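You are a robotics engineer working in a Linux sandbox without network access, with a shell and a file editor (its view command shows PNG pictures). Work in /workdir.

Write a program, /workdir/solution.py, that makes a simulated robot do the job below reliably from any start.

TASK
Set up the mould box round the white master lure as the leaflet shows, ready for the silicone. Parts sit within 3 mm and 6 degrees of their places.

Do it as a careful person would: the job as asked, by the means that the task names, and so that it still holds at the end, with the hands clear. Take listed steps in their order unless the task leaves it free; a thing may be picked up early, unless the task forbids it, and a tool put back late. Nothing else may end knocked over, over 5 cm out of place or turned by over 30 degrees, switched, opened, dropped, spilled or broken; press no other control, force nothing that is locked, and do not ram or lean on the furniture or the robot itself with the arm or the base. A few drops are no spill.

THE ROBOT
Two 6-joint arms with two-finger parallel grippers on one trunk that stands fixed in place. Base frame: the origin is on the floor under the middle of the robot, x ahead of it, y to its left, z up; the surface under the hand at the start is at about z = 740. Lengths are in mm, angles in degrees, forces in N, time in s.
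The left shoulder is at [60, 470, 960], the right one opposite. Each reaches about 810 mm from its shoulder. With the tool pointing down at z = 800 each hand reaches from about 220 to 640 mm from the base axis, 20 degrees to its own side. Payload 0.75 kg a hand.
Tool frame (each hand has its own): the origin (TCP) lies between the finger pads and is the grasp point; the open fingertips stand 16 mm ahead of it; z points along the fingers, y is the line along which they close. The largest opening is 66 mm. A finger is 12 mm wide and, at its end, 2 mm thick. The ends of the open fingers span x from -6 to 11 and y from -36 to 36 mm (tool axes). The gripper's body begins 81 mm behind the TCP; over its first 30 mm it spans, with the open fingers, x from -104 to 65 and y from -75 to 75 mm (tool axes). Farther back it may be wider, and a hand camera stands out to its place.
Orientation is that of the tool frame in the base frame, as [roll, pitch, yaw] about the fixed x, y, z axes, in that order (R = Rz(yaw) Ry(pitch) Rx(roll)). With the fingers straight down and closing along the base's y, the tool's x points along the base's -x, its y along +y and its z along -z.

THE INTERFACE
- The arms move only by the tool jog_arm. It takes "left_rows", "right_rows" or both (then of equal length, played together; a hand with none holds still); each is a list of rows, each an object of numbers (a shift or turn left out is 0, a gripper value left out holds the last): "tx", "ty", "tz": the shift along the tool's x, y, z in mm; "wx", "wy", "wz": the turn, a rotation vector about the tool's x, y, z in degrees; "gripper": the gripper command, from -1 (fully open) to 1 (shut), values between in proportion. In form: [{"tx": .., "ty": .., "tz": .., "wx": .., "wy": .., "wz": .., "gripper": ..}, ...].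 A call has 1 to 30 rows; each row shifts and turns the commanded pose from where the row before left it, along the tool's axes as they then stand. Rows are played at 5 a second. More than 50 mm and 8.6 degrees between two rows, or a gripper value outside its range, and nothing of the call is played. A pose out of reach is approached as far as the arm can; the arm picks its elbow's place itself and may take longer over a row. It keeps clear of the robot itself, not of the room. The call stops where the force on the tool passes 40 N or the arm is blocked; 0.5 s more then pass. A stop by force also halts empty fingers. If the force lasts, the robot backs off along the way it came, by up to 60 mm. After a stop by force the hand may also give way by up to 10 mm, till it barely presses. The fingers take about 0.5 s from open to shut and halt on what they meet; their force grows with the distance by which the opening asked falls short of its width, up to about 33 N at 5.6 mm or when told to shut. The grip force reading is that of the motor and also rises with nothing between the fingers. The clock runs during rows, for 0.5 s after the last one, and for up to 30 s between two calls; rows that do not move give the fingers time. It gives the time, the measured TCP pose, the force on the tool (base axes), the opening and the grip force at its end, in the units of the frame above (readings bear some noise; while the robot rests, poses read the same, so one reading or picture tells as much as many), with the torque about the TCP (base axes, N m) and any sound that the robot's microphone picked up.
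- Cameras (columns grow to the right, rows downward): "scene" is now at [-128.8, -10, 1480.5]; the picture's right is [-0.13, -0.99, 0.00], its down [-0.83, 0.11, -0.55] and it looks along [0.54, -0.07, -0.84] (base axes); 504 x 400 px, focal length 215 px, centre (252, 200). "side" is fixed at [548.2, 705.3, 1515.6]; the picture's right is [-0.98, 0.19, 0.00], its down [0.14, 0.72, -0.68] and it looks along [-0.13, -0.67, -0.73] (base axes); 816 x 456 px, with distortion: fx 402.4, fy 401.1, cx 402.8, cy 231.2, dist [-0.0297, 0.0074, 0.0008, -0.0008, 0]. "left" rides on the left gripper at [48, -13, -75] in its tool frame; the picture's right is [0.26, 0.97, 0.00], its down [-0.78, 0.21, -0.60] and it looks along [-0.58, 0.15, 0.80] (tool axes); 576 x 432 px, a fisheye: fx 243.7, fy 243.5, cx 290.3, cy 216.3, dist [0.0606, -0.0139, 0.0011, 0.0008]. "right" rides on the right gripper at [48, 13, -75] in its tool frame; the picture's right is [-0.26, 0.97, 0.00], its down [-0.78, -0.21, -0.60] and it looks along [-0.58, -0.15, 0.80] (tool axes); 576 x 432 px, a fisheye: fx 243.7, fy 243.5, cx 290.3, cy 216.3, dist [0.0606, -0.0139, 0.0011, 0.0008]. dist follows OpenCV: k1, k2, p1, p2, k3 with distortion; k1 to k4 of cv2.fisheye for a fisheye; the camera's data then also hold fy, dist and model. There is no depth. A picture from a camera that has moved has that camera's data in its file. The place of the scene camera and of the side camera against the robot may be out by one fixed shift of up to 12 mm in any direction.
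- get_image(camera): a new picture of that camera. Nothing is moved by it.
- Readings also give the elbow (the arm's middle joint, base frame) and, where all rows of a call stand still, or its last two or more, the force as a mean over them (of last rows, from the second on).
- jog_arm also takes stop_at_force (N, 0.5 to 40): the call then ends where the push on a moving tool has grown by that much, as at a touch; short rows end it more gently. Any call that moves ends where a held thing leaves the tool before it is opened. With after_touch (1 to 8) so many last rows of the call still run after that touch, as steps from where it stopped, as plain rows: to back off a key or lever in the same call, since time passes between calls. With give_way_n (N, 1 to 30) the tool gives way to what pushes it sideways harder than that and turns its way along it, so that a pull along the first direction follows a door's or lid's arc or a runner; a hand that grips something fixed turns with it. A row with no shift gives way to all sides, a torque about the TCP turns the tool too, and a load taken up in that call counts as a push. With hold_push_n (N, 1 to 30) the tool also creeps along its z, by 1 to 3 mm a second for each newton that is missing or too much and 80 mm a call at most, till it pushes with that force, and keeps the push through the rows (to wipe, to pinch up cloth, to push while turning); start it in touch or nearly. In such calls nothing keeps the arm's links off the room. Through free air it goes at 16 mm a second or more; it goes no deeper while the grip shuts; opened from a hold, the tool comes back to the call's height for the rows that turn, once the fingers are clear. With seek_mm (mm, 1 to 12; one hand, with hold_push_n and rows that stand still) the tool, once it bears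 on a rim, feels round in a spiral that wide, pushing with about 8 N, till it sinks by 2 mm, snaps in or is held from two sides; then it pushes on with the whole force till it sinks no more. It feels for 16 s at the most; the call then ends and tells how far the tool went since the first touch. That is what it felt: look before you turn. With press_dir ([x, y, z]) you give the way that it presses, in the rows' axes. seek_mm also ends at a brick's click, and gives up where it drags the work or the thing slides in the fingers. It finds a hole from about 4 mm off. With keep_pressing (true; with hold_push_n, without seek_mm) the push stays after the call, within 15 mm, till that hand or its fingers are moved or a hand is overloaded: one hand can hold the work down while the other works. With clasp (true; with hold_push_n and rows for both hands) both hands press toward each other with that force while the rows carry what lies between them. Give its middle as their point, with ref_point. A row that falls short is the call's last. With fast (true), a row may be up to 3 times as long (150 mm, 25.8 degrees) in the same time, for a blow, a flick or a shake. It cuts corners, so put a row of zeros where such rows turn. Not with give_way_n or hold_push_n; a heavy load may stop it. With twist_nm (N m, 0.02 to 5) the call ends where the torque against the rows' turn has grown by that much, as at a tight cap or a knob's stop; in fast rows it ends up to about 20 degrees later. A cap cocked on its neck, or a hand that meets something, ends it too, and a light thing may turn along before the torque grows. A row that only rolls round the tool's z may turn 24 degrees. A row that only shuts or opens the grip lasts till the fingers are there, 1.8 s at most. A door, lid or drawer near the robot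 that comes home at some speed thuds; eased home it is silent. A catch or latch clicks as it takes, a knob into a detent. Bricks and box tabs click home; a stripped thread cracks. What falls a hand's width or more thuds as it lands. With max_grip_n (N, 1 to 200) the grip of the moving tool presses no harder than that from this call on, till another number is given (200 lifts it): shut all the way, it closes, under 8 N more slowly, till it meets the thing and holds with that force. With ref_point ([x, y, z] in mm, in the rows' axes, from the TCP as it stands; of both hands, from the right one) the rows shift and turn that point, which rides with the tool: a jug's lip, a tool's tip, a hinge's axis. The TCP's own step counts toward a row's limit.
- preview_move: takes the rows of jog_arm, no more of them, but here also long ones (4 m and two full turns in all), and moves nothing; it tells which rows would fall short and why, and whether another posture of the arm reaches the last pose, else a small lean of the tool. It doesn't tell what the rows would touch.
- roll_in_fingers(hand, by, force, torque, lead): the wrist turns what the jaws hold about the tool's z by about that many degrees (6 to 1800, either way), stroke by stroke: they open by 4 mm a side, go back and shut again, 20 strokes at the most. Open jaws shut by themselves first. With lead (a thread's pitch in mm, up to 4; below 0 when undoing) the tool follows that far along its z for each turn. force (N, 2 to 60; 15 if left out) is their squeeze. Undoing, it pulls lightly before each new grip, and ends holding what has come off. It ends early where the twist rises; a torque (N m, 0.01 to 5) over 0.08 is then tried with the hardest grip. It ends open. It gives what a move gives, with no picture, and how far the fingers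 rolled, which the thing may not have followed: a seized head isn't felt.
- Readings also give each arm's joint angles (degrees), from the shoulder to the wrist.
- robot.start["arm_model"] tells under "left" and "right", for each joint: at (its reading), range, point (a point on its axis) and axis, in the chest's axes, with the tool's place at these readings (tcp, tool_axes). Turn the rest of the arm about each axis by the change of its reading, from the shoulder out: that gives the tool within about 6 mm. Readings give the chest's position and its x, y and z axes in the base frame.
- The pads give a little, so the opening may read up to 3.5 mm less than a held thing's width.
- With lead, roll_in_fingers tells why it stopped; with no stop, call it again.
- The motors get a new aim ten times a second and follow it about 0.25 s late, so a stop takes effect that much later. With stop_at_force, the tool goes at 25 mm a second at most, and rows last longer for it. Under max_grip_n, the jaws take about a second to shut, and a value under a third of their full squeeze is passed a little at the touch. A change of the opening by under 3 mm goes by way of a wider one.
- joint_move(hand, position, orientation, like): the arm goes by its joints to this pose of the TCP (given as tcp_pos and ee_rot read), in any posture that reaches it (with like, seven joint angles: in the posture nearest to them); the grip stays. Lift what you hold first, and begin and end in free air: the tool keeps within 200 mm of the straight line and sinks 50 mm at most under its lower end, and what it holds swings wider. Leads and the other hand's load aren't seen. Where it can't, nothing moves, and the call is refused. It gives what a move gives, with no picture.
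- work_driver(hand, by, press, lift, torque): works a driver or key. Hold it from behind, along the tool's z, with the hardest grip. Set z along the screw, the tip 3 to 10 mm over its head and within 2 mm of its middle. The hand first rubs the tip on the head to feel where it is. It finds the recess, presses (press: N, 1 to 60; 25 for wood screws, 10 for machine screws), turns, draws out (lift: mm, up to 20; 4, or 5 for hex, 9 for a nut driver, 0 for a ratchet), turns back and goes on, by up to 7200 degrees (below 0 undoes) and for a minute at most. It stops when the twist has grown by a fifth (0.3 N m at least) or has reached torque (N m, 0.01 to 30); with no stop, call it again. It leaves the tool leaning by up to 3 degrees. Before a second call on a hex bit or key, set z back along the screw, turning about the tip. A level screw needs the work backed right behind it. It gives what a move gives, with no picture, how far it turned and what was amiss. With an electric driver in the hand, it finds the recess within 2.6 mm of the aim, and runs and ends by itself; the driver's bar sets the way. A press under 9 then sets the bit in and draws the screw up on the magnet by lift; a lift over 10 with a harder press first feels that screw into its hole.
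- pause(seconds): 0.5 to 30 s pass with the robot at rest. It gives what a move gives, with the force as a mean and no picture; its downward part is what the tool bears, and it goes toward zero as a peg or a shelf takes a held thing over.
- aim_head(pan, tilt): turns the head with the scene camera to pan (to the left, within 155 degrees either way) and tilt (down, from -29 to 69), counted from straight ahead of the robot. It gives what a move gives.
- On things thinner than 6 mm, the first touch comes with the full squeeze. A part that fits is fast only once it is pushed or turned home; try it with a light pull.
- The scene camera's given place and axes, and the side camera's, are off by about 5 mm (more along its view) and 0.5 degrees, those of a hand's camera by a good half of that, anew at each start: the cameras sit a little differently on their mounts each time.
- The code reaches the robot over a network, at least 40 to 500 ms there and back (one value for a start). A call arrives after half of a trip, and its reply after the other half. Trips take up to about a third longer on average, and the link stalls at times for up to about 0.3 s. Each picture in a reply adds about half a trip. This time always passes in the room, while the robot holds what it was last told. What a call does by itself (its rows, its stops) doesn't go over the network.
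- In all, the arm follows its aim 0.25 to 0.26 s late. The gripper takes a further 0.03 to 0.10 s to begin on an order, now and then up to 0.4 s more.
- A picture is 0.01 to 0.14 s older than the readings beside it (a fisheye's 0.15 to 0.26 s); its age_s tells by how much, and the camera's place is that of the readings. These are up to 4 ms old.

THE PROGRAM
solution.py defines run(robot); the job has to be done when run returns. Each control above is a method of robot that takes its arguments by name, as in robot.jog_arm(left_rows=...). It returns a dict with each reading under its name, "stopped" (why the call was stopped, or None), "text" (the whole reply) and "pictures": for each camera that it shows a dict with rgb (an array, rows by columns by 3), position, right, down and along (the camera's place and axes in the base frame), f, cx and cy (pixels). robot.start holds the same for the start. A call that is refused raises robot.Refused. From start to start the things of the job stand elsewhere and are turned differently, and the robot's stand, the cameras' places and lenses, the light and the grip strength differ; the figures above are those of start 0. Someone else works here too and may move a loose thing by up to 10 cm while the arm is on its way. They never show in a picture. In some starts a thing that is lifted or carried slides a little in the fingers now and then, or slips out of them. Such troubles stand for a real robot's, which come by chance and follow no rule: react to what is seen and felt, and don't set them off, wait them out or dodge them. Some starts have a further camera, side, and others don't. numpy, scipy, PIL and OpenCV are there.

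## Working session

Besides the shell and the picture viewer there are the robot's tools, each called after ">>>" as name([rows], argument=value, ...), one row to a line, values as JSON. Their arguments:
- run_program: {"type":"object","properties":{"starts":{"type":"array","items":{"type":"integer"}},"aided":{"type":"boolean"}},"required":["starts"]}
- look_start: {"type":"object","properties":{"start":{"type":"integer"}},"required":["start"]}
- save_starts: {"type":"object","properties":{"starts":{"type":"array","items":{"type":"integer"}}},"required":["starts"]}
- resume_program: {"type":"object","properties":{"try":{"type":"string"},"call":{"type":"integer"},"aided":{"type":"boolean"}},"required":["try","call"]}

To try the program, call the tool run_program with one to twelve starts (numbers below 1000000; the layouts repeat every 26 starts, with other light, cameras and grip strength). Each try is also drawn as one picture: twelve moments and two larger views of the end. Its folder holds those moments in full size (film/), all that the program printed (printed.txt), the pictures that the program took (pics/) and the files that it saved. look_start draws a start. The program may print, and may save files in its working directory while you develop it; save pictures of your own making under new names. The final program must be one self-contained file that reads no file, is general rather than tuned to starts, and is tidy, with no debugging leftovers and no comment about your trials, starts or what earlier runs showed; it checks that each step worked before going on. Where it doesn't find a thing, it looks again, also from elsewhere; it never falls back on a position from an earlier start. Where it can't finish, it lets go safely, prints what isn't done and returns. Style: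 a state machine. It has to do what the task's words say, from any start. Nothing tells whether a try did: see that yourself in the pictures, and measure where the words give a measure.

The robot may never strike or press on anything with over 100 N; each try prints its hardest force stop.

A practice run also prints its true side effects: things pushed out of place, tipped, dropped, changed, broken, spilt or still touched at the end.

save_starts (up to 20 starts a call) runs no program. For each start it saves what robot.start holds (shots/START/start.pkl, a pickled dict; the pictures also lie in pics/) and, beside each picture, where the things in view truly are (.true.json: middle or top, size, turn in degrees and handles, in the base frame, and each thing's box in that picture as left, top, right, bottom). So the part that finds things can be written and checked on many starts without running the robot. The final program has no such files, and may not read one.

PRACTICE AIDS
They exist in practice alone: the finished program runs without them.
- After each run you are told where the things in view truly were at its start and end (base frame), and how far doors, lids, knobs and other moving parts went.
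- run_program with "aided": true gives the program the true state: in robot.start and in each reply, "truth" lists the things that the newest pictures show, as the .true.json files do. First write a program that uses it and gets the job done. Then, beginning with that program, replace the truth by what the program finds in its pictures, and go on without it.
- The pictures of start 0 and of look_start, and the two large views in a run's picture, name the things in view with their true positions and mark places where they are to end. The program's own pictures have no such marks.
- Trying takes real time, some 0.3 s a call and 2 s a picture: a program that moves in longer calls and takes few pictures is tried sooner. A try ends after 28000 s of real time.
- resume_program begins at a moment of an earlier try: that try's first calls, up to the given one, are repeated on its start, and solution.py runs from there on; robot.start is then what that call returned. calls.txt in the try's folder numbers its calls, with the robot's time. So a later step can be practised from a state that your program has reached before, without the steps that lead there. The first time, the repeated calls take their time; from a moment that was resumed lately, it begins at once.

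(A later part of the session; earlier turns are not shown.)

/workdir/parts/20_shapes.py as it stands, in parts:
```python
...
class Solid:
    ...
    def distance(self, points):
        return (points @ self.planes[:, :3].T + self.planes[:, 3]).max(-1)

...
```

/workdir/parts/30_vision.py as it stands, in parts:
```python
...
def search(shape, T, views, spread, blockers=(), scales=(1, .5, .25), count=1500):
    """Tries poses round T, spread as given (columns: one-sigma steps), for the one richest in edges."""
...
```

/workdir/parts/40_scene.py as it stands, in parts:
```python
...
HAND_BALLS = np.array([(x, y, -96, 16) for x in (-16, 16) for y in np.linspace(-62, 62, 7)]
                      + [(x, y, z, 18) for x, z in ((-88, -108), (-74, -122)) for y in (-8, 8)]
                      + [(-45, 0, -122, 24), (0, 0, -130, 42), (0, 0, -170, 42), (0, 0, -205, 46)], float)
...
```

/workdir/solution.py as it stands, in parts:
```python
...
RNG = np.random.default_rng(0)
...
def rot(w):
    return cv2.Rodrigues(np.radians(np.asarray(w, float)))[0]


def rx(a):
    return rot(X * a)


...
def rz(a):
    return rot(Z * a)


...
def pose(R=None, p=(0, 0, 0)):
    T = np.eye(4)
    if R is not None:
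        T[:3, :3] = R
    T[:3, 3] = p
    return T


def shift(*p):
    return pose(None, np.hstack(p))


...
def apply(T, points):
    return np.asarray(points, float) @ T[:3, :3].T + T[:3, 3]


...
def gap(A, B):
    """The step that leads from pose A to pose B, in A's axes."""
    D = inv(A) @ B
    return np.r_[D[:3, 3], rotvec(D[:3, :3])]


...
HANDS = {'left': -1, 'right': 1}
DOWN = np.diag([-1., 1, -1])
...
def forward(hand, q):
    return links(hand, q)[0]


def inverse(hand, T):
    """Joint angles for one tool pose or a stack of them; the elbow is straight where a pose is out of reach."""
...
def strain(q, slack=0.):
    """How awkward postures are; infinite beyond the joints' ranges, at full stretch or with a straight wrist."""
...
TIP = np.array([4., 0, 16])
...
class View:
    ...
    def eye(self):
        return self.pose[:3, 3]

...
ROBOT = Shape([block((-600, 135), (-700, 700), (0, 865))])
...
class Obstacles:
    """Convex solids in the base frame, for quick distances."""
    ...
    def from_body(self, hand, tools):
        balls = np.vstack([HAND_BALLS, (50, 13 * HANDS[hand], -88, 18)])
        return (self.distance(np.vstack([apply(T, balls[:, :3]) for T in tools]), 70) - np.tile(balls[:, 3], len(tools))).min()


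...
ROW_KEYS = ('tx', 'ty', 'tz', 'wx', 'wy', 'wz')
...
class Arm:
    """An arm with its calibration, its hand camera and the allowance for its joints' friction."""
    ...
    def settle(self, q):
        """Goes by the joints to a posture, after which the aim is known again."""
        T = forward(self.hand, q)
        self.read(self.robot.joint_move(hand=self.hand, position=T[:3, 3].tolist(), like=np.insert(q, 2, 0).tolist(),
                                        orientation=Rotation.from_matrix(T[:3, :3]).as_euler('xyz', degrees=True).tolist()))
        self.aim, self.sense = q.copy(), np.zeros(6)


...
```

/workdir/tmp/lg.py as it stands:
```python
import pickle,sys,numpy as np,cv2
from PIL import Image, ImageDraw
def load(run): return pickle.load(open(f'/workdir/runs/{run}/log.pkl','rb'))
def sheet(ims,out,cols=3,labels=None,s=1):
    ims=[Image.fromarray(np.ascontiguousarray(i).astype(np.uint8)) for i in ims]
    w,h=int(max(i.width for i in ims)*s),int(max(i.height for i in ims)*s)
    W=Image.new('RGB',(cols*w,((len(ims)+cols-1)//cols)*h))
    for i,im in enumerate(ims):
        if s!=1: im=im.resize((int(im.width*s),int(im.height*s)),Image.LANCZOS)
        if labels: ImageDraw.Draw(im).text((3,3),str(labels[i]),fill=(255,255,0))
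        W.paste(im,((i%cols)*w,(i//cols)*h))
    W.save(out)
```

```bash
cd /workdir && grep -h "   !" runs/015_*/log.txt | cut -c1-330 | sort | awk '{ $1=""; print }' | head -30; grep -H "judge lure" runs/01[345]_*/log.txt | cut -c1-200; cat tmp/ed.py; cat tmp/hd2.py | head -50
```

```text
 c121 ! jog_arm None left hand out of reach, approached as far as the arm can: row 2 (row 2: the arm would meet the robot's body; short by 7.0 mm and 0.0 degrees) / left joints allow a turn about the tool's z of: [110.0, -230.0]
 c200 ! jog_arm stopped in row 6 (left hand): the held thing left the tool; the commanded pose is now the measured one left joints allow a turn about the tool's z of: [40.0, -310.0] / stopped in row 6 (left hand): the held thing left the tool; the commanded pose is now the measured one
 c233 ! jog_arm None left hand out of reach, approached as far as the arm can: row 8 (row 8: joint 2 at its end (1 is at the shoulder); short by 12.0 mm and 1.0 degrees) / left joints allow a turn about the tool's z of: [10.0, -330.0]
 c234 ! jog_arm None right hand out of reach, approached as far as the arm can: row 16 (row 16: the arm would meet the robot's body; short by 5.0 mm and 0.0 degrees) / right joints allow a turn about the tool's z of: [230.0, -110.0]
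 c269 ! jog_arm None left hand out of reach, approached as far as the arm can: row 4 (row 4: joint 2 at its end (1 is at the shoulder); short by 12.0 mm and 1.0 degrees) / left joints allow a turn about the tool's z of: [10.0, -340.0]
 c260 ! jog_arm None left hand out of reach, approached as far as the arm can: row 4 (row 4: joint 2 at its end (1 is at the shoulder); short by 12.0 mm and 1.0 degrees) / left joints allow a turn about the tool's z of: [0.0, -340.0]
 c325 ! jog_arm None left hand out of reach, approached as far as the arm can: row 7 (row 7: joint 2 at its end (1 is at the shoulder); short by 12.0 mm and 1.0 degrees) / left joints allow a turn about the tool's z of: [330.0, -10.0]
 c293 ! jog_arm None left hand out of reach, approached as far as the arm can: row 5 (row 5: joint 2 at its end (1 is at the shoulder); short by 5.0 mm and 2.0 degrees) / left joints allow a turn about the tool's z of: [0.0, -340.0]
 c356 ! jog_arm None left hand out of reach, approached as far as the arm can: row 5 (row 5: joint 2 at its end (1 is at the shoulder); short by 4.0 mm and 2.0 degrees) / left joints allow a turn about the tool's z of: [10.0, -330.0]
 c325 ! jog_arm None left hand out of reach, approached as far as the arm can: row 5 (row 5: joint 2 at its end (1 is at the shoulder); short by 4.0 mm and 1.0 degrees) / left joints allow a turn about the tool's z of: [0.0, -340.0]
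 c417 ! jog_arm None left hand out of reach, approached as far as the arm can: row 7 (row 7: joint 2 at its end (1 is at the shoulder); short by 12.0 mm and 1.0 degrees) / left joints allow a turn about the tool's z of: [340.0, -10.0]
 c535 ! jog_arm None left hand out of reach, approached as far as the arm can: row 2 (row 2: joint 2 at its end (1 is at the shoulder); short by 6.0 mm and 0.0 degrees) / left joints allow a turn about the tool's z of: [300.0, -40.0]
 c481 ! jog_arm stopped in row 7 (right hand): the held thing left the tool; the commanded pose is now the measured one right joints allow a turn about the tool's z of: [170.0, -170.0] / stopped in row 7 (right hand): the held thing left the tool; the commanded pose is now the measured one
runs/013_start0/log.txt: 278.7 c128   judge lure True 0.90/137 [ 1.1  1.0  0.0 -0.7 -2.3  0.3] [1.9 2.1] 0.99/151 TRUE [ 1.6  1.5 -1.0] t2
runs/013_start12/log.txt: 187.1 c90   judge lure True 0.85/137 [ 0.6  1.0 -0.0  0.6  1.5 -1.2] [2.2 1.4] 0.97/143 TRUE [ 0.8  0.8 -1.0] t2
runs/013_start12/log.txt: 254.0 c125   judge lure True 0.93/231 [ 1.0  1.1  0.1  0.5  1.5 -1.3] [2.5 1.5] 0.92/268 TRUE [ 0.8  0.8 -1.0] t2
runs/013_start5/log.txt: 293.1 c162   judge lure True 0.86/158 [ 0.0  0.9 -0.2  0.4 -0.1  0.3] [1.0 0.2] 1.00/129 TRUE [ 0.3  0.5 -1.0] t2
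runs/014_start1/log.txt: 222.2 c109   judge lure True 0.90/158 [ 0.9  0.5  0.6  1.3  0.5 -0.2] [1.3 1.8] 0.95/174 TRUE [ 0.8  0.2 -1.0] t2
runs/014_start1/log.txt: 297.4 c143   judge lure True 0.99/180 [ 0.8  0.9  0.2  1.4 -0.7 -0.3] [1.6 1.4] 0.92/208 TRUE [ 0.8  0.2 -1.0] t2
runs/014_start11/log.txt: 300.3 c148   judge lure True 0.93/153 [0.5 1.4 0.2 1.4 0.0 1.3] [2.2 1.5] 0.99/136 TRUE [ 0.8  3.4 -1.0] t0
runs/014_start12/log.txt: 224.6 c114   judge lure True 0.94/156 [ 1.7  0.1  0.3 -0.7 -0.9 -0.4] [2.0 1.4] 0.99/141 TRUE [ 2.8 -1.2 -1.0] t0
runs/014_start12/log.txt: 278.4 c142   judge lure True 0.92/202 [ 2.1 -0.7  0.2 -0.3  0.6 -0.6] [2.4 0.6] 0.84/372 TRUE [ 2.8 -1.2 -1.0] t0
runs/014_start17/log.txt: 287.4 c135   judge lure True 0.98/129 [-1.0 -0.3  0.1  0.4  0.3 -0.1] [1.1 0.5] 0.99/114 TRUE [-1.8 -0.1 -1.0] t0
runs/014_start22/log.txt: 317.7 c165   judge lure True 0.86/158 [-1.2  0.2 -0.5  1.0  0.2 -0.3] [1.5 0.4] 0.99/203 TRUE [-0.5  0.3 -1.0] t2
runs/014_start5/log.txt: 201.8 c109   judge lure True 0.94/158 [ 1.3  0.0 -0.2 -0.1  0.0 -0.2] [ 1.5 -0.0] 1.00/135 TRUE [ 1.4 -0.7 -1.0] t2
runs/014_start5/log.txt: 247.7 c137   judge lure True 0.89/214 [ 0.9 -0.1  0.2  0.6 -0.6 -1.4] [2.2 0.8] 0.95/255 TRUE [ 1.4 -0.7 -1.0] t2
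runs/015_start1/log.txt: 282.7 c140   judge lure True 0.94/133 [-0.6 -0.6  0.6  1.8  0.6  1.3] [1.8 2.2] 0.96/174 TRUE [-1.7  0.1 -1.0] t2
runs/015_start1/log.txt: 581.5 c316   judge lure True 0.97/221 [-0.7 -0.1  0.5  1.0  1.2  1.3] [2.0 1.4] 0.99/206 TRUE [-1.7 -0.9 -1.0] t2
runs/015_start1/log.txt: 891.8 c508   judge lure True 0.82/164 [-0.4 -2.3 -0.7  1.6  0.1  0.9] [2.6 0.8] 0.88/274 TRUE [-0.7 -1.9 -1.0] t2
runs/015_start1/log.txt: 934.8 c527   judge lure True 0.97/184 [-1.1 -1.1  0.2  1.7  0.5 -0.0] [1.5 1.7] 0.76/305 TRUE [-0.7 -1.9 -1.0] t2
runs/015_start1/log.txt: 969.8 c544   judge lure True 0.80/205 [-0.6 -1.3 -0.0  0.8 -0.4  1.3] [2.1 0.7] 0.91/165 TRUE [-0.7 -1.9 -1.0] t2
runs/015_start1/log.txt:1003.3 c561   judge lure True 0.87/203 [-0.6 -1.0 -0.1  1.9  0.1  0.5] [1.3 1.6] 0.84/302 TRUE [-0.7 -1.9 -1.0] t2
runs/015_start1/log.txt:1044.7 c580   judge lure True 0.89/177 [-0.8 -1.2 -0.3  0.5  0.0  0.0] [1.4 0.1] 0.94/216 TRUE [-0.7 -1.9 -1.0] t2
runs/015_start11/log.txt: 354.3 c182   judge lure True 0.97/145 [-0.5  1.5 -0.1  1.5  0.0  0.5] [1.9 1.2] 1.00/127 TRUE [ 0.3  2.5 -1.0] t0
runs/015_start11/log.txt: 409.3 c209   judge lure True 0.93/221 [-0.2  3.0 -0.0  0.2 -0.1  0.8] [3.2 0.1] 0.97/352 TRUE [ 0.3  2.5 -1.0] t0
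runs/015_start11/log.txt: 511.9 c251   judge lure True 0.81/246 [ 0.1  2.8 -0.1  0.1  0.1  0.6] [2.9 0.0] 0.96/151 TRUE [ 0.4  2.5 -1.0] t0
runs/015_start11/log.txt: 657.7 c341   judge lure True 0.93/201 [ 0.2  1.9 -0.4 -0.2 -0.0  0.6] [ 2.1 -0.2] 0.96/203 TRUE [ 0.4  1.5 -1.0] t0
runs/015_start11/log.txt: 802.6 c432   judge lure True 0.91/248 [ 1.5  2.5  0.1 -0.5 -0.3  0.2] [3.0 0.5] 0.99/249 TRUE [ 1.4  3.5 -1.0] t0
runs/015_start11/log.txt:1012.4 c551   judge lure False 0.97/174 [ 0.9  2.9  0.4 -0.3 -0.3  0.5] [3.2 0.7] 0.93/350 TRUE [ 0.4  3.5 -1.0] t0
runs/015_start11/log.txt:1016.1 c553   judge lure True 0.99/96 [ 1.5  1.7 -0.1  0.9 -0.1  1.3] [3.2 0.8] 0.91/207 TRUE [ 0.4  3.5 -1.0] t0
runs/015_start11/log.txt:1112.7 c604   judge lure False 0.92/226 [ 1.3  2.9  0.3 -0.2  0.3  0.5] [3.4 0.5] 0.81/344 TRUE [ 1.4  3.5 -1.0] t0
runs/015_start11/log.txt:1122.9 c607   judge lure True 0.99/95 [ 1.6  2.5 -0.2  0.3 -0.2  0.9] [3.5 0.1] 0.95/187 TRUE [ 1.4  3.5 -1.0] t0
runs/015_start11/log.txt:1165.6 c627   judge lure False 0.91/206 [ 1.4  3.2  0.1 -0.5  0.4  0.3] [3.6 0.6] 0.96/189 TRUE [ 1.4  3.5 -1.0] t0
runs/015_start11/log.txt:1172.9 c629   judge lure True 0.96/99 [ 1.7  1.5 -0.4  1.2  0.1  1.1] [3.1 0.7] 0.97/207 TRUE [ 1.4  3.5 -1.0] t0
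runs/015_start11/log.txt:1211.6 c648   judge lure True 0.94/209 [ 1.2  2.7  0.4  0.1 -0.1  0.7] [3.3 0.5] 0.89/380 TRUE [ 1.4  3.5 -1.0] t0
runs/015_start11/log.txt:1253.3 c667   judge lure False 0.90/247 [ 1.4  3.0  0.2 -0.3  0.2  0.5] [3.5 0.5] 0.81/234 TRUE [ 1.4  3.5 -1.0] t0
runs/015_start11/log.txt:1257.0 c669   judge lure True 0.93/103 [ 1.5  1.4 -0.2  1.2  0.0  1.1] [2.9 0.9] 0.92/223 TRUE [ 1.4  3.5 -1.0] t0
runs/015_start13/log.txt: 219.6 c110   judge lure True 0.91/145 [-1.3  0.2  0.6 -1.6 -0.9 -0.5] [1.7 2.1] 0.97/162 TRUE [-1.1  0.7 -1.0] t2
runs/015_start13/log.txt: 784.9 c473   judge lure True 0.86/217 [-1.1  0.0 -0.5 -0.8 -0.2 -0.3] [1.4 0.2] 0.85/89 TRUE [-1.1 -0.3 -1.0] t2
runs/015_start16/log.txt: 185.3 c89   judge lure True 0.95/133 [-0.2  0.4 -1.0  0.9 -0.2 -0.4] [ 0.8 -0.2] 0.99/200 TRUE [ 0.0  0.6 -1.0] t2
runs/015_start16/log.txt: 938.1 c541   judge lure True 0.88/239 [-0.3  0.8 -0.5  1.2  0.1 -1.5] [1.9 0.6] 0.97/158 TRUE [-1.0 -0.4 -1.0] t2
runs/015_start16/log.txt:1155.9 c626   judge lure True 0.87/182 [-1.1 -1.2 -0.1  2.5 -1.1 -1.2] [2.4 2.1] 0.82/179 TRUE [-1.0 -1.4 -1.0] t2
runs/015_start17/log.txt: 217.4 c107   judge lure True 0.98/129 [-2.1  0.1 -0.2  0.5  0.5  0.3] [2.3 0.4] 0.99/117 TRUE [-2.8  1.0 -1.0] t0
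runs/015_start17/log.txt: 465.7 c256   judge lure False 0.80/275 [-3.0  0.8  0.1  0.3 -0.0 -0.3] [3.2 0.1] 0.95/235 TRUE [-4.8  1.0 -1.0] t0
runs/015_start17/log.txt: 474.5 c259   judge lure True 0.83/103 [-1.2  0.1  0.3  0.4  0.8 -0.0] [1.3 1.1] 0.95/146 TRUE [-4.8  1.0 -1.0] t0
runs/015_start17/log.txt: 628.1 c347   judge lure False 0.85/253 [-3.7  1.6 -0.0 -0.6 -0.3 -0.6] [4.1 0.5] 0.97/220 TRUE [-3.8  2.0 -1.0] t0
runs/015_start17/log.txt: 638.9 c350   judge lure True 0.90/98 [-1.1  0.9 -0.8  0.4  1.4 -0.0] [1.6 0.5] 0.99/154 TRUE [-3.8  2.0 -1.0] t0
runs/015_start17/log.txt: 679.2 c368   judge lure True 0.90/195 [-1.2  0.7 -0.6  0.4  1.3 -0.5] [1.7 0.7] 0.92/224 TRUE [-3.8  2.0 -1.0] t0
runs/015_start17/log.txt:1097.2 c614   judge lure False 0.90/243 [-3.5  1.6  0.8 -0.1 -0.0 -0.1] [3.8 0.8] 0.90/181 TRUE [-3.8  2.0 -1.0] t0
runs/015_start17/log.txt:1108.0 c617   judge lure True 0.95/131 [-2.3  1.2 -0.0  0.9  1.8  0.0] [2.9 1.9] 0.98/96 TRUE [-3.8  2.0 -1.0] t0
runs/015_start17/log.txt:1153.7 c637   judge lure True 0.90/267 [-2.5  1.2 -0.6  0.2  0.3 -0.2] [ 2.9 -0.3] 0.98/165 TRUE [-3.8  2.0 -1.0] t0
runs/015_start17/log.txt:1195.4 c655   judge lure False 0.98/195 [-3.0  2.0  0.1 -0.2 -0.6 -0.5] [3.6 0.7] 0.87/132 TRUE [-3.8  2.0 -1.0] t0
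runs/015_start17/log.txt:1199.5 c657   judge lure True 0.94/90 [-1.2  1.0  0.1  0.5  0.6  0.4] [1.8 0.8] 1.00/58 TRUE [-3.8  2.0 -1.0] t0
runs/015_start17/log.txt:1252.0 c678   judge lure True 0.93/191 [-1.5  1.4 -1.0  0.0  1.1 -0.4] [ 2.2 -0.1] 0.67/207 TRUE [-3.8  2.0 -1.0] t0
runs/015_start18/log.txt: 203.7 c105   judge lure True 0.87/156 [-0.9  0.8 -0.9  0.9 -0.2 -0.1] [ 1.3 -0.0] 1.00/222 TRUE [-1.3  0.2 -1.0] t2
runs/015_start18/log.txt: 271.9 c136   judge lure True 0.95/167 [-1.3  0.8 -0.1  2.4 -1.8 -0.1] [1.5 2.4] 0.74/324 TRUE [-1.3  0.2 -1.0] t2
runs/015_start18/log.txt: 612.2 c279   judge lure True 0.95/181 [-1.3  0.6 -0.1  1.8 -1.0 -1.1] [2.4 1.6] 0.79/348 TRUE [-1.3  0.2 -1.0] t2
runs/015_start18/log.txt: 682.4 c311   judge lure True 0.98/162 [-0.8  0.2 -0.8  1.8 -1.5 -0.3] [1.1 1.1] 0.79/344 TRUE [-1.3  0.2 -1.0] t2
runs/015_start18/log.txt: 753.6 c343   judge lure True 0.79/165 [-0.7  0.9 -0.0  2.0 -0.8 -1.3] [2.3 1.9] 0.94/229 TRUE [-1.3  0.2 -1.0] t2
runs/015_start18/log.txt:1026.0 c491   judge lure True 0.98/177 [-0.8 -0.6 -0.5  2.3 -1.1  0.2] [0.9 1.7] 0.79/310 TRUE [-0.3 -0.8 -1.0] t2
runs/015_start22/log.txt: 246.1 c129   judge lure True 0.85/156 [ 0.9  0.3  0.2  0.9  0.4 -0.5] [1.4 1.1] 0.99/200 TRUE [ 1.5 -0.7 -1.0] t2
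runs/015_start22/log.txt: 488.4 c250   judge lure True 0.89/183 [ 0.5 -0.3  0.2  2.3 -1.0 -1.3] [1.7 2.0] 0.99/201 TRUE [ 1.5 -0.7 -1.0] t2
runs/015_start22/log.txt: 556.5 c285   judge lure True 0.92/202 [ 1.2 -0.3 -0.0  1.6  0.1 -0.9] [2.0 1.3] 0.96/262 TRUE [ 1.5 -0.7 -1.0] t2
runs/015_start22/log.txt: 652.9 c340   judge lure True 0.93/161 [ 1.3 -0.5 -0.7  2.5  0.4 -1.0] [2.1 1.5] 0.90/301 TRUE [ 2.5 -0.7 -1.0] t2
runs/015_start22/log.txt: 717.7 c372   judge lure True 0.92/198 [ 0.8  0.0  0.3  1.3 -0.1 -2.0] [2.6 1.4] 0.84/275 TRUE [ 2.5 -0.7 -1.0] t2
runs/015_start22/log.txt: 822.7 c432   judge lure True 0.89/150 [ 0.9 -0.7  0.0  2.1  1.0 -0.8] [1.5 2.1] 0.96/245 TRUE [ 1.5 -0.7 -1.0] t2
runs/015_start22/log.txt:1009.8 c552   judge lure True 0.90/203 [ 1.3 -1.2 -0.3  2.0 -0.9 -1.0] [2.4 1.3] 0.96/330 TRUE [ 2.5 -1.7 -1.0] t2
runs/015_start22/log.txt:1035.7 c569   judge lure True 1.00/169 [ 1.5 -1.0 -0.5  2.4  0.0 -1.1] [2.5 1.6] 0.95/252 TRUE [ 2.5 -1.7 -1.0] t2
runs/015_start22/log.txt:1073.9 c587   judge lure True 0.94/174 [ 1.5 -1.5 -0.6  2.2 -0.3 -0.7] [2.4 1.3] 0.80/339 TRUE [ 2.5 -1.7 -1.0] t2
runs/015_start22/log.txt:1104.8 c605   judge lure True 0.92/196 [ 1.0 -0.7  0.1  1.2 -0.5 -1.8] [2.7 1.1] 0.82/252 TRUE [ 2.5 -1.7 -1.0] t2
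runs/015_start22/log.txt:1135.1 c622   judge lure True 0.91/311 [ 1.3 -0.2 -0.0 -0.1 -0.1 -0.6] [1.8 0.1] 0.99/227 TRUE [ 2.5 -1.7 -1.0] t2
runs/015_start22/log.txt:1170.1 c640   judge lure True 0.87/240 [ 1.6 -1.0  0.4  0.6  0.6 -0.2] [1.9 1.0] 0.88/228 TRUE [ 2.5 -1.7 -1.0] t2
runs/015_start22/log.txt:1198.9 c657   judge lure True 0.95/208 [ 1.3 -1.2 -0.1  1.8  0.1 -0.8] [2.2 1.6] 0.98/208 TRUE [ 2.5 -1.7 -1.0] t2
runs/015_start22/log.txt:1233.0 c674   judge lure True 0.91/156 [ 1.5 -1.2 -0.5  2.6  0.7 -0.8] [2.3 1.9] 0.94/296 TRUE [ 2.5 -1.7 -1.0] t2
runs/015_start22/log.txt:1260.7 c691   judge lure True 0.84/180 [ 1.2 -0.4  0.1  0.9 -0.1 -1.6] [2.6 0.9] 0.83/289 TRUE [ 2.5 -1.7 -1.0] t2
runs/015_start22/log.txt:1287.7 c708   judge lure True 0.98/178 [ 1.9 -1.4 -0.6  2.5  0.6 -0.5] [2.5 1.7] 0.92/281 TRUE [ 2.5 -1.7 -1.0] t2
runs/015_start24/log.txt: 271.4 c131   judge lure True 0.92/117 [ 1.8  0.8  0.3 -2.1  0.9  0.1] [1.8 2.2] 0.99/126 TRUE [ 1.6  1.7 -1.0] t2
runs/015_start24/log.txt: 506.7 c268   judge lure True 0.99/175 [ 1.3  0.7 -0.0 -1.9  0.2  0.3] [1.5 1.5] 0.81/234 TRUE [ 1.6  1.7 -1.0] t2
runs/015_start24/log.txt:1080.2 c592   judge lure True 0.99/148 [ 0.9  1.3  0.4 -1.5  0.8  0.2] [1.5 1.9] 0.70/179 TRUE [ 1.6  1.7 -1.0] t2
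def sub(f,a,b):
    f='/workdir/parts/'+f; s=open(f).read(); assert s.count(a)==1,(f,a,s.count(a)); open(f,'w').write(s.replace(a,b))
def between(f,a,b,new):
    f='/workdir/parts/'+f; s=open(f).read(); i=s.index(a); j=s.index(b,i) if b else len(s); open(f,'w').write(s[:i]+new+s[j:])
import sys; sys.path.insert(0,'/workdir/tmp')
from ev import *
D=pickle.load(open('/workdir/tmp/holds.pkl','rb'))
TN={'bed':'parting bed','lure':'master lure','wedge':'sprue wedge','peg':'brass key peg','post':'grooved corner post','long wall':'long mould wall','short wall':'short mould wall'}
def fit(v,k,hold,sig,tries=2):
    T=v.tool@hold; return locate(KINDS[k].shape,T,[v],spread_about(T,v.tool@shift(TIP),sig),(),tries)
PM={}
def plate(run,n):
    if run not in PM: PM[run]={e[1]:e for e in events(run) if e[0]=='match' and e[2]=='plate'}
    return PM[run].get(n)
SIG=[(.5,.5,.5,1,.5,1),(1,.5,1,1,1.5,1),(1.5,.5,2,1,4,1),(4,.5,5,1,10,1)]
for k in sys.argv[1:]:
    R=[]
    for d in [d for d in D if d['kind']==k and not d['skew']]:
        for e in d['views'][1:]:
            m=plate(d['run'],e[1]); p=[t for t in e[10] if t['name']=='mould plate']; ts=[t for t in e[10] if t['name']==TN[k]]
            if not m or m[5]<.85 or m[6]<60 or not p or not ts: continue
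            v=mkview(e); h=d['hold']@(pose(ry(-2)) if k=='lure' else np.eye(4)); P=v.pose@inv(m[7])@m[4]
            C=pose(rz(heading(P[:3,0])),(*p[0]['centre'][:2],751.25))@inv(P)
            t=min(ts,key=lambda t:norm((C@v.tool@h)[:3,3]-t['centre']))
            if norm((C@v.tool@h)[:3,3]-t['centre'])>16: continue
            row=[]
            for sig in SIG:
                f=fit(v,k,h,sig,3); T=C@f.pose; er=T[:3,3]-t['centre']; up=(T@(pose(ry(2)) if k=='lure' else np.eye(4)))[:3,2]
                row.append([f.score,f.count,norm(er[:2]),er[2],abs(min(angle(up,Z),angle(-up,Z))-min(t['tilt'],180-t['tilt']))])
            R.append(row)
    R=np.array(R); print(k,len(R)); i=np.arange(len(R))
    def rep(name,j):
        r=R[i,j]; print('  %-12s'%name,'lat',np.percentile(r[:,2],(50,90,100)).round(1),'z',np.median(r[:,3]).round(1),np.percentile(np.abs(r[:,3]-np.median(r[:,3])),(90,100)).round(1),'tilt',np.percentile(r[:,4],(50,90,100)).round(1))
    for j in range(4): rep(str(j),0*i+j)
    for pen in (.04,.08,.12): rep('pen%.2f'%pen,(R[:,:,0]-np.arange(4)*pen*(.5+15/R[:,:1,1])).argmax(1))
    for pen in (.1,.15,.2): rep('13 %.2f'%pen,np.where(R[:,3,0]-R[:,1,0]>pen*(.5+15/R[:,0,1]),3,1))
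```

```bash
cd /workdir/tmp && (timeout 500 python3 p1.py $(seq 0 12) > p1a.txt 2>&1 &) ; timeout 500 python3 p1.py $(seq 13 25) > p1b.txt 2>&1; sleep 5; cat p1a.txt p1b.txt | cut -c1-260
```

```text
0 13s bed l25 | lure lr20s30 | wedg l5 | peg r40 r20 l15 l10 | post rr45 r10 r5 r0 | long r0 r0 | shor r5 r0
1 11s bed l45 | lure lr35s15 | wedg l20 | peg lr5 lr0 l25 l20 | post r60 r50 r20 r0 | long r0 r0 | shor r15 r0
2 14s bed l20 | lure lr15 | wedg l5 | peg lr5 lr0 l15 l5 | post r60 r55 r20 r5 | long r0 r0 | shor r5 r0
3 13s bed lr10 | lure lr0 | wedg l15 | peg l20 r15 r15 l10 | post r45 r55 l15 r0 | long r15 r10 | shor rl15 r0
4 14s bed lr5 | lure lr0 | wedg l30 | peg lr45 l30 l25 r20 | post r55 r15 r0 r0 | long r10 r0 | shor r25 r0
5 4s bed l15 | lure l5 | wedg r0 | peg l30 l25 l0 l0 | post r15 r5 r0 r0 | long r0 r0 | shor r5 r0
6 15s bed lr15 | lure lr0 | wedg rl25 | peg l40 l20 r10 r0 | post r40 r25 r0 r0 | long r15 r5 | shor rl25 r0
7 9s bed l25 | lure r20 | wedg r0 | peg l40 l30 l15 l5 | post rl15 r35 r5 r0 | long r25 r10 | shor rl5 r0
8 6s bed r10 | lure l30 | wedg l5 | peg l35 r25 l10 l5 | post r55 r30 r0 r0 | long r20 r5 | shor rl5 r0
9 12s bed l20 | lure l25 | wedg l15 | peg lr10 l40 l5 l5 | post rr55 l5 r5 r5 | long rl20 r0 | shor r15 r5
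10 14s bed r22s10 | lure lr30 | wedg l25 | peg lr10 l30 l20 r20 | post r65 r15 r0 r0 | long r5 r0 | shor r25 r0
11 18s bed lr15s10 | lure lr15 | wedg r15 | peg ll50 l15 r10 r10 | post r70 r30 l30 r0 | long r25 r10 | shor rl20 r0
12 8s bed l15 | lure l30s30 | wedg l35 | peg r30 l25 l5 l0 | post r35 r20 l10 r5 | long rl15 r20 | shor r25 r15
13 15s bed r0 | lure lr30s30 | wedg l10 | peg r40 r20 l15 l10 | post r55s15 r15 r0 r0 | long r15 r0 | shor r25 r0
14 20s bed l30 | lure l25 | wedg lr20 | peg lr20 lr5 l15 l10 | post r65 r30 r10 r0 | long rl35 r0 | shor r15 r5
15 8s bed l30 | lure l35 | wedg l10 | peg lr0 lr20 l20 l10 | post l25 r20 r0 r0 | long r15 r0 | shor r35 r0
16 16s bed l20 | lure r15 | wedg lr35 | peg lr50 l15 r5 l0 | post r55 l5 r0 r0 | long r20 r5 | shor rl5 r0
17 10s bed l10 | lure ll30s30 | wedg l10 | peg l30 l25 l0 l0 | post r55 r15 r10 r0 | long rl10 r5 | shor r20 r10
18 21s bed lr20 | lure r25 | wedg lr25 | peg l50 l35 l25 l15 | post rl50 r45 r5 r0 | long r30 r20 | shor rl20 r0
19 9s bed r30 | lure lr0 | wedg ll30 | peg r40 l40 l15 l10 | post l30 r20 r0 r0 | long r15 r0 | shor r45 r0
20 13s bed r35 | lure r0 | wedg r15 | peg l40 l30 r25 r0 | post rr45 r70 r5 r0 | long r0 r0 | shor r5 r0
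21 17s bed l20 | lure lr40 | wedg lr10 | peg l40 l35 l5 l0 | post r60 r15 r10 r0 | long rl20 r0 | shor r20 r5
22 17s bed lr35 | lure NONE | wedg l35 | peg lr45 l40 l30 r5 | post rr45E r35 r5 r0 | long r9s8 r25 | shor r25 r0
23 12s bed l35 | lure lr30s15 | wedg lr0 | peg lr0 l15 l10 r5 | post r75 l45 r5 r0 | long r25 r5 | shor r40 r0
24 36s bed lr20 | lure lr20 | wedg r0 | peg l40 l30 r25 r10 | post r45 r0 r0 CLEAR(long wall [292. -22.]) rl45E | long r25 r15 | shor rl40 r0
25 9s bed r5 | lure l35 | wedg lr15 | peg lr25 r35 l20 l15 | post r55 r15 r5 r0 | long r20 r0 | shor r25 r0
```

```bash
cd /workdir && cp solution.py /workdir/tmp/solution_old_dev.py && cat parts/[0-8]*.py > solution.py && cat >> solution.py <<'EOF'

import pickle
def run(robot):
    arms = [Arm(robot, h) for h in HANDS]; L, R = arms; out = []
    for a in arms: a.settle(a.home)
    def preview(arm, tools):
        rows, T = [], forward(arm.hand, arm.aim)
        for U in tools:
            rows.append(dict(zip(ROW_KEYS, gap(T, U).round(4).tolist()))); T = U
        try: return robot.preview_move(**{arm.hand + '_rows': rows})['text']
        except robot.Refused as e: return 'REFUSED ' + str(e)
    def path(arm, qs):
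        q, t = arm.aim, []
        for g in qs:
            t += [forward(arm.hand, q + (g - q) * i / 5) for i in range(1, 6)]; q = g
        return t
    L.settle(inverse('left', pose(DOWN, (360, 200, 960))))
    n = 0
    while n < 170:
        T = pose(rot(np.r_[RNG.normal(size=2) * 35, 0]) @ rz(RNG.uniform(-180, 180)) @ DOWN, RNG.uniform((200, -100, 760), (340, 500, 880)))
        U = shift(50, 0, 110) @ T
        if not np.isfinite(strain(inverse('left', T)) + strain(inverse('left', U), 5)): continue
        d = Obstacles([(ROBOT, np.eye(4))]).from_body('left', [T])
        if not -15 < d < 50: continue
        n += 1; out.append(('body', T, d, preview(L, path(L, [inverse('left', U), inverse('left', T)]))))
    print(out[0][3], out[1][3])
    for k, A in enumerate([pose(rx(-35) @ DOWN, (380, 0, 930)), pose(rx(-50) @ rz(-60) @ DOWN, (380, 0, 930))]):
        L.settle(inverse('left', A)); R.settle(inverse('right', pose(DOWN, (360, -300, 960)))); A = forward('left', L.joints); n = 0
        while n < 120:
            T = pose(rot(np.r_[RNG.uniform(0, 90), RNG.normal() * 25, 0]) @ rz(RNG.uniform(-180, 180)) @ DOWN, apply(A, TIP) + RNG.uniform((-50, -70, -40), (50, 10, 40))) @ shift(-TIP)
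            U = shift(0, -100, 0) @ T @ shift(0, 0, -40)
            if not np.isfinite(strain(inverse('right', T)) + strain(inverse('right', U), 5)): continue
            n += 1; out.append(('hands', T, A, preview(R, path(R, [inverse('right', U), inverse('right', T)]))))
    pickle.dump(out, open('pv.pkl', 'wb'))
EOF
python3 -m py_compile solution.py
```

```text
(no output)
```

>>> run_program(starts=[0], aided=true)

```text
start 0: the program ran to its end; ended at 45 s after 417 calls; force stops 0; side effects: none; picture: runs/016_start0/film.png
truly, at the start (base frame, mm): mould plate middle [434.0, -88.0, 751.0], turned 149.0 degrees; parting bed middle [428.0, 194.0, 757.0], turned -38.0 degrees; master lure middle [657.0, 262.0, 749.0], turned -94.0 degrees; sprue wedge middle [520.0, 436.0, 750.0], turned -47.0 degrees; brass key peg middle [624.0, 387.0, 750.0], turned 13.0 degrees; brass key peg middle [286.0, 145.0, 750.0], turned -148.0 degrees; brass key peg middle [427.0, 386.0, 759.0], turned -154.0 degrees; brass key peg middle [612.0, -20.0, 750.0], turned 73.0 degrees; grooved corner post middle [275.0, -436.0, 771.0], turned -167.0 degrees; grooved corner post middle [651.0, -303.0, 750.0], turned -153.0 degrees; grooved corner post middle [329.0, -302.0, 780.0], turned -87.0 degrees; grooved corner post middle [659.0, -342.0, 771.0], turned 110.0 degrees; long mould wall middle [579.0, -389.0, 777.0], turned -83.0 degrees; long mould wall middle [515.0, -397.0, 777.0], turned -83.0 degrees; short mould wall middle [443.0, -351.0, 777.0], turned -83.0 degrees; short mould wall middle [457.0, -460.0, 777.0], turned -83.0 degrees
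truly, at the end (base frame, mm): mould plate middle [434.0, -88.0, 751.0], turned 149.0 degrees; parting bed middle [428.0, 194.0, 757.0], turned -38.0 degrees; master lure middle [657.0, 262.0, 749.0], turned -94.0 degrees; sprue wedge middle [520.0, 436.0, 750.0], turned -47.0 degrees; brass key peg middle [624.0, 387.0, 750.0], turned 13.0 degrees; brass key peg middle [286.0, 145.0, 750.0], turned -148.0 degrees; brass key peg middle [427.0, 386.0, 759.0], turned -154.0 degrees; brass key peg middle [612.0, -20.0, 750.0], turned 73.0 degrees; grooved corner post middle [275.0, -436.0, 771.0], turned -167.0 degrees; grooved corner post middle [651.0, -303.0, 750.0], turned -153.0 degrees; grooved corner post middle [329.0, -302.0, 780.0], turned -87.0 degrees; grooved corner post middle [659.0, -342.0, 771.0], turned 110.0 degrees; long mould wall middle [579.0, -389.0, 777.0], turned -83.0 degrees; long mould wall middle [515.0, -397.0, 777.0], turned -83.0 degrees; short mould wall middle [443.0, -351.0, 777.0], turned -83.0 degrees; short mould wall middle [457.0, -460.0, 777.0], turned -83.0 degrees
every row is in reach left hand would fall short: row 8, 9, 10 (row 8: the arm would meet the robot's body; short by 6.0 mm and 0.0 degrees; no clear posture reaches the last pose from here; it does with the tool turned by [6.0, 5.0, -29.0] degrees about the base axes)
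```

```bash
cd /workdir && cat > tmp/pv.py <<'EOF'
import sys; sys.path.insert(0,'/workdir/tmp')
from lib import *
import re,collections
D=pickle.load(open('/workdir/runs/016_start0/pv.pkl','rb'))
print(collections.Counter((d[0],re.sub(r'[-\d\.]+','',d[3].split('(')[1].split(';')[0]) if '(' in d[3] else d[3][:40]) for d in D))
B=sorted([d for d in D if d[0]=='body'],key=lambda d:d[2])
for d in B[:110]:
    m=re.search(r'short by ([\d\.]+)',d[3]); T=d[1]; balls=np.vstack([HAND_BALLS,(50,-13,-88,18)]); P=apply(T,balls[:,:3]); dist=Obstacles([(ROBOT,np.eye(4))]).distance(P,70)-balls[:,3]; i=dist.argmin()
    print('%.0f'%d[2],T[:3,3].round(),i,P[i].round(),m and m.group(1),'body' in d[3],end=' | ')
EOF
python3 tmp/pv.py
```

```text
Counter({('hands', 'every row is in reach'): 236, ('body', 'every row is in reach'): 148, ('body', "row : the arm would meet the robot's body"): 22, ('hands', 'row : the arm would meet the other arm'): 4})
-14 [221.  56. 838.] 6 [137. -21. 854.] 22.0 True | -14 [235. 496. 765.] 15 [139. 595. 787.] 9.0 True | -13 [280. -96. 853.] 17 [140. -80. 826.] 9.0 True | -12 [236.  -6. 845.] 22 [141. -43. 842.] 11.0 True | -10 [259. 307. 794.] 14 [143. 268. 861.] 4.0 True | -5 [281.  79. 841.] 14 [148.  59. 878.] None False | -5 [249.  -1. 829.] 0 [147.  27. 875.] 3.0 True | -3 [237. -81. 784.] 22 [151. -93. 837.] 20.0 True | -2 [308.  18. 795.] 21 [155.  91. 910.] 22.0 True | -2 [221. 120. 863.] 22 [152.  44. 868.] None False | -1 [262. -76. 783.] 20 [162. -14. 906.] 22.0 True | 0 [225. 418. 825.] 13 [152. 506. 841.] 6.0 True | 1 [246.  48. 853.] 22 [155.  89. 875.] None False | 2 [237. -60. 765.] 14 [156. -73. 878.] None False | 3 [240. 252. 826.] 0 [148. 291. 884.] 3.0 True | 3 [241.  66. 803.] 7 [154.  11. 855.] 22.0 True | 10 [212. 112. 822.] 6 [159.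 187. 892.] 20.0 True | 10 [304.  78. 796.] 20 [187.  24. 907.] None False | 11 [221.  35. 814.] 22 [165.   2. 893.] None False | 13 [239. 144. 821.] 6 [164.  80. 882.] None False | 15 [203. 129. 798.] 13 [166. 193. 886.] 10.0 True | 16 [271. 127. 791.] 15 [169. 171. 876.] None False | 16 [212. 282. 861.] 22 [153. 207. 899.] None False | 20 [291.  64. 844.] 14 [168.  35. 903.] None False | 20 [227. -29. 821.] 13 [157.  15. 901.] None False | 20 [315. 197. 796.] 20 [197. 207. 919.] None False | 22 [311. 128. 871.] 20 [191.  22. 930.] None False | 22 [260.  64. 824.] 6 [174.   7. 876.] None False | 23 [212. 249. 848.] 19 [200. 146. 926.] None False | 24 [331. 390. 760.] 21 [431. 251. 874.] None False | 24 [217. 302. 838.] 21 [338. 255. 996.] None False | 24 [337. 311. 838.] 21 [ 348.  204. 1012.] None False | 24 [311.  38. 766.] 21 [356. 182. 906.] None False | 24 [260. 272. 879.] 21 [ 189.  157. 1034.] None False | 24 [270. 218. 854.] 21 [ 377.  294. 1011.] None False | 24 [275. 166. 872.] 21 [ 390.  107. 1031.] None False | 24 [204. 332. 762.] 21 [277. 416. 934.] 26.0 True | 24 [283. 409. 777.] 21 [427. 302. 876.] None False | 24 [315. 149. 860.] 21 [ 361.   97. 1053.] None False | 24 [243.  62. 864.] 21 [286. 262. 878.] None False | 24 [339.  90. 782.] 21 [350.  96. 987.] None False | 24 [334. 455. 850.] 21 [ 443.  450. 1023.] None False | 24 [281.  16. 823.] 21 [ 227.   41. 1019.] None False | 24 [302. -47. 807.] 21 [ 322.   11. 1003.] None False | 24 [307. 449. 775.] 21 [241. 256. 792.] 10.0 True | 24 [264. 204. 855.] 21 [ 205.  123. 1033.] None False | 24 [317. 129. 799.] 21 [418. 170. 972.] None False | 24 [259. 427. 770.] 21 [233. 223. 770.] None False | 24 [245. 378. 787.] 21 [337. 483. 937.] None False | 24 [299. 393. 878.] 21 [ 227.  302. 1047.] None False | 24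 [336. 202. 850.] 21 [248.  85. 994.] None False | 24 [298.  76. 852.] 21 [158. 157. 978.] 4.0 True | 24 [331. 310. 859.] 21 [201. 229. 995.] None False | 24 [300. 241. 859.] 21 [ 264.  173. 1049.] None False | 24 [268. 439. 770.] 21 [406. 491. 913.] None False | 24 [294. 118. 800.] 21 [186. 152. 970.] None False | 24 [210.  48. 829.] 21 [ 250.   90. 1026.] 6.0 True | 24 [210. -89. 830.] 21 [363.   2. 932.] None False | 24 [315. 308. 860.] 21 [ 343.  222. 1044.] None False | 24 [315.   7. 850.] 21 [ 219.   -7. 1030.] None False | 24 [228. 463. 771.] 21 [323. 419. 948.] None False | 24 [281. 238. 872.] 21 [ 367.  119. 1015.] None False | 24 [289. 305. 827.] 21 [ 267.  408. 1003.] None False | 24 [285. 209. 860.] 21 [263. 396. 942.] None False | 24 [300. 191. 880.] 21 [ 446.  206. 1023.] None False | 24 [322.  90. 821.] 21 [ 411.  118. 1003.] None False | 24 [239. 338. 828.] 21 [306. 184. 945.] None False | 24 [294. 241. 835.] 21 [438. 209. 978.] None False | 24 [330. 150. 806.] 21 [419. 327. 861.] None False | 24 [212.  94. 871.] 21 [ 303.  151. 1046.] None False | 24 [306. 191. 845.] 21 [284.  48. 990.] None False | 24 [217. 156. 835.] 21 [289. 294. 968.] None False | 24 [238. 463. 763.] 21 [271. 516. 958.] None False | 24 [313. 171. 865.] 21 [ 419.  159. 1040.] None False | 24 [319. 433. 769.] 21 [383. 389. 959.] None False | 24 [279. 258. 863.] 21 [ 338.  216. 1055.] None False | 24 [302. 240. 877.] 21 [ 256.  273. 1074.] None False | 24 [226. 369. 793.] 21 [323. 306. 961.] None False | 24 [266.  96. 848.] 21 [234. 236. 994.] None False | 24 [212. 295. 846.] 21 [ 254.  206. 1026.] 5.0 True | 24 [339. 415. 835.] 21 [ 407.  343. 1014.] None False | 24 [211. 128. 799.] 21 [354. 244. 889.] 6.0 True | 24 [322. 163. 866.] 21 [ 201.   75. 1006.] None False | 24 [315. 287. 785.]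 21 [390. 373. 956.] None False | 24 [256. 392. 867.] 21 [ 256.  404. 1072.] None False | 24 [235.  26. 835.] 21 [ 293.   35. 1032.] None False | 24 [324. 230. 845.] 21 [ 384.  337. 1009.] None False | 24 [318. 203. 770.] 21 [329. 181. 974.] None False | 24 [319.   8. 817.] 21 [ 276.   50. 1013.] None False | 24 [224. 132. 795.] 21 [251. 161. 996.] None False | 24 [241. 157. 828.] 21 [ 263.   75. 1014.] None False | 24 [234. 382. 861.] 21 [379. 458. 985.] None False | 24 [299. 227. 813.] 21 [ 380.  249. 1000.] None False | 24 [241. 308. 845.] 21 [ 276.  366. 1038.] None False | 24 [315. 309. 873.] 21 [ 350.  429. 1035.] None False | 24 [248. 236. 763.] 21 [290. 196. 959.] None False | 24 [261. 261. 862.] 21 [ 368.  251. 1037.] None False | 24 [328. -11. 771.] 21 [377.  29. 966.] None False | 24 [216. 213. 828.] 21 [ 240.  176. 1028.] None False | 24 [332. -33. 852.] 21 [ 227.    4. 1025.] None False | 24 [315. 173. 874.] 21 [ 246.   79. 1043.] None False | 24 [234. -63. 832.] 21 [254.  81. 976.] None False | 24 [256. 419. 849.] 21 [ 302.  373. 1044.] None False | 24 [306. 313. 842.] 21 [ 375.  206. 1003.] None False | 24 [315. 107. 843.] 21 [ 357.   80. 1042.] None False | 24 [252. 264. 762.] 21 [351. 260. 941.] None False | 24 [298.  24. 876.] 21 [ 229.   59. 1066.] None False | 24 [252. 408. 760.] 21 [305. 606. 757.] None False | 24 [297. 163. 860.] 21 [ 330.  125. 1059.] None False | 24 [245. 406. 875.] 21 [ 270.  277. 1033.] None False | 
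```

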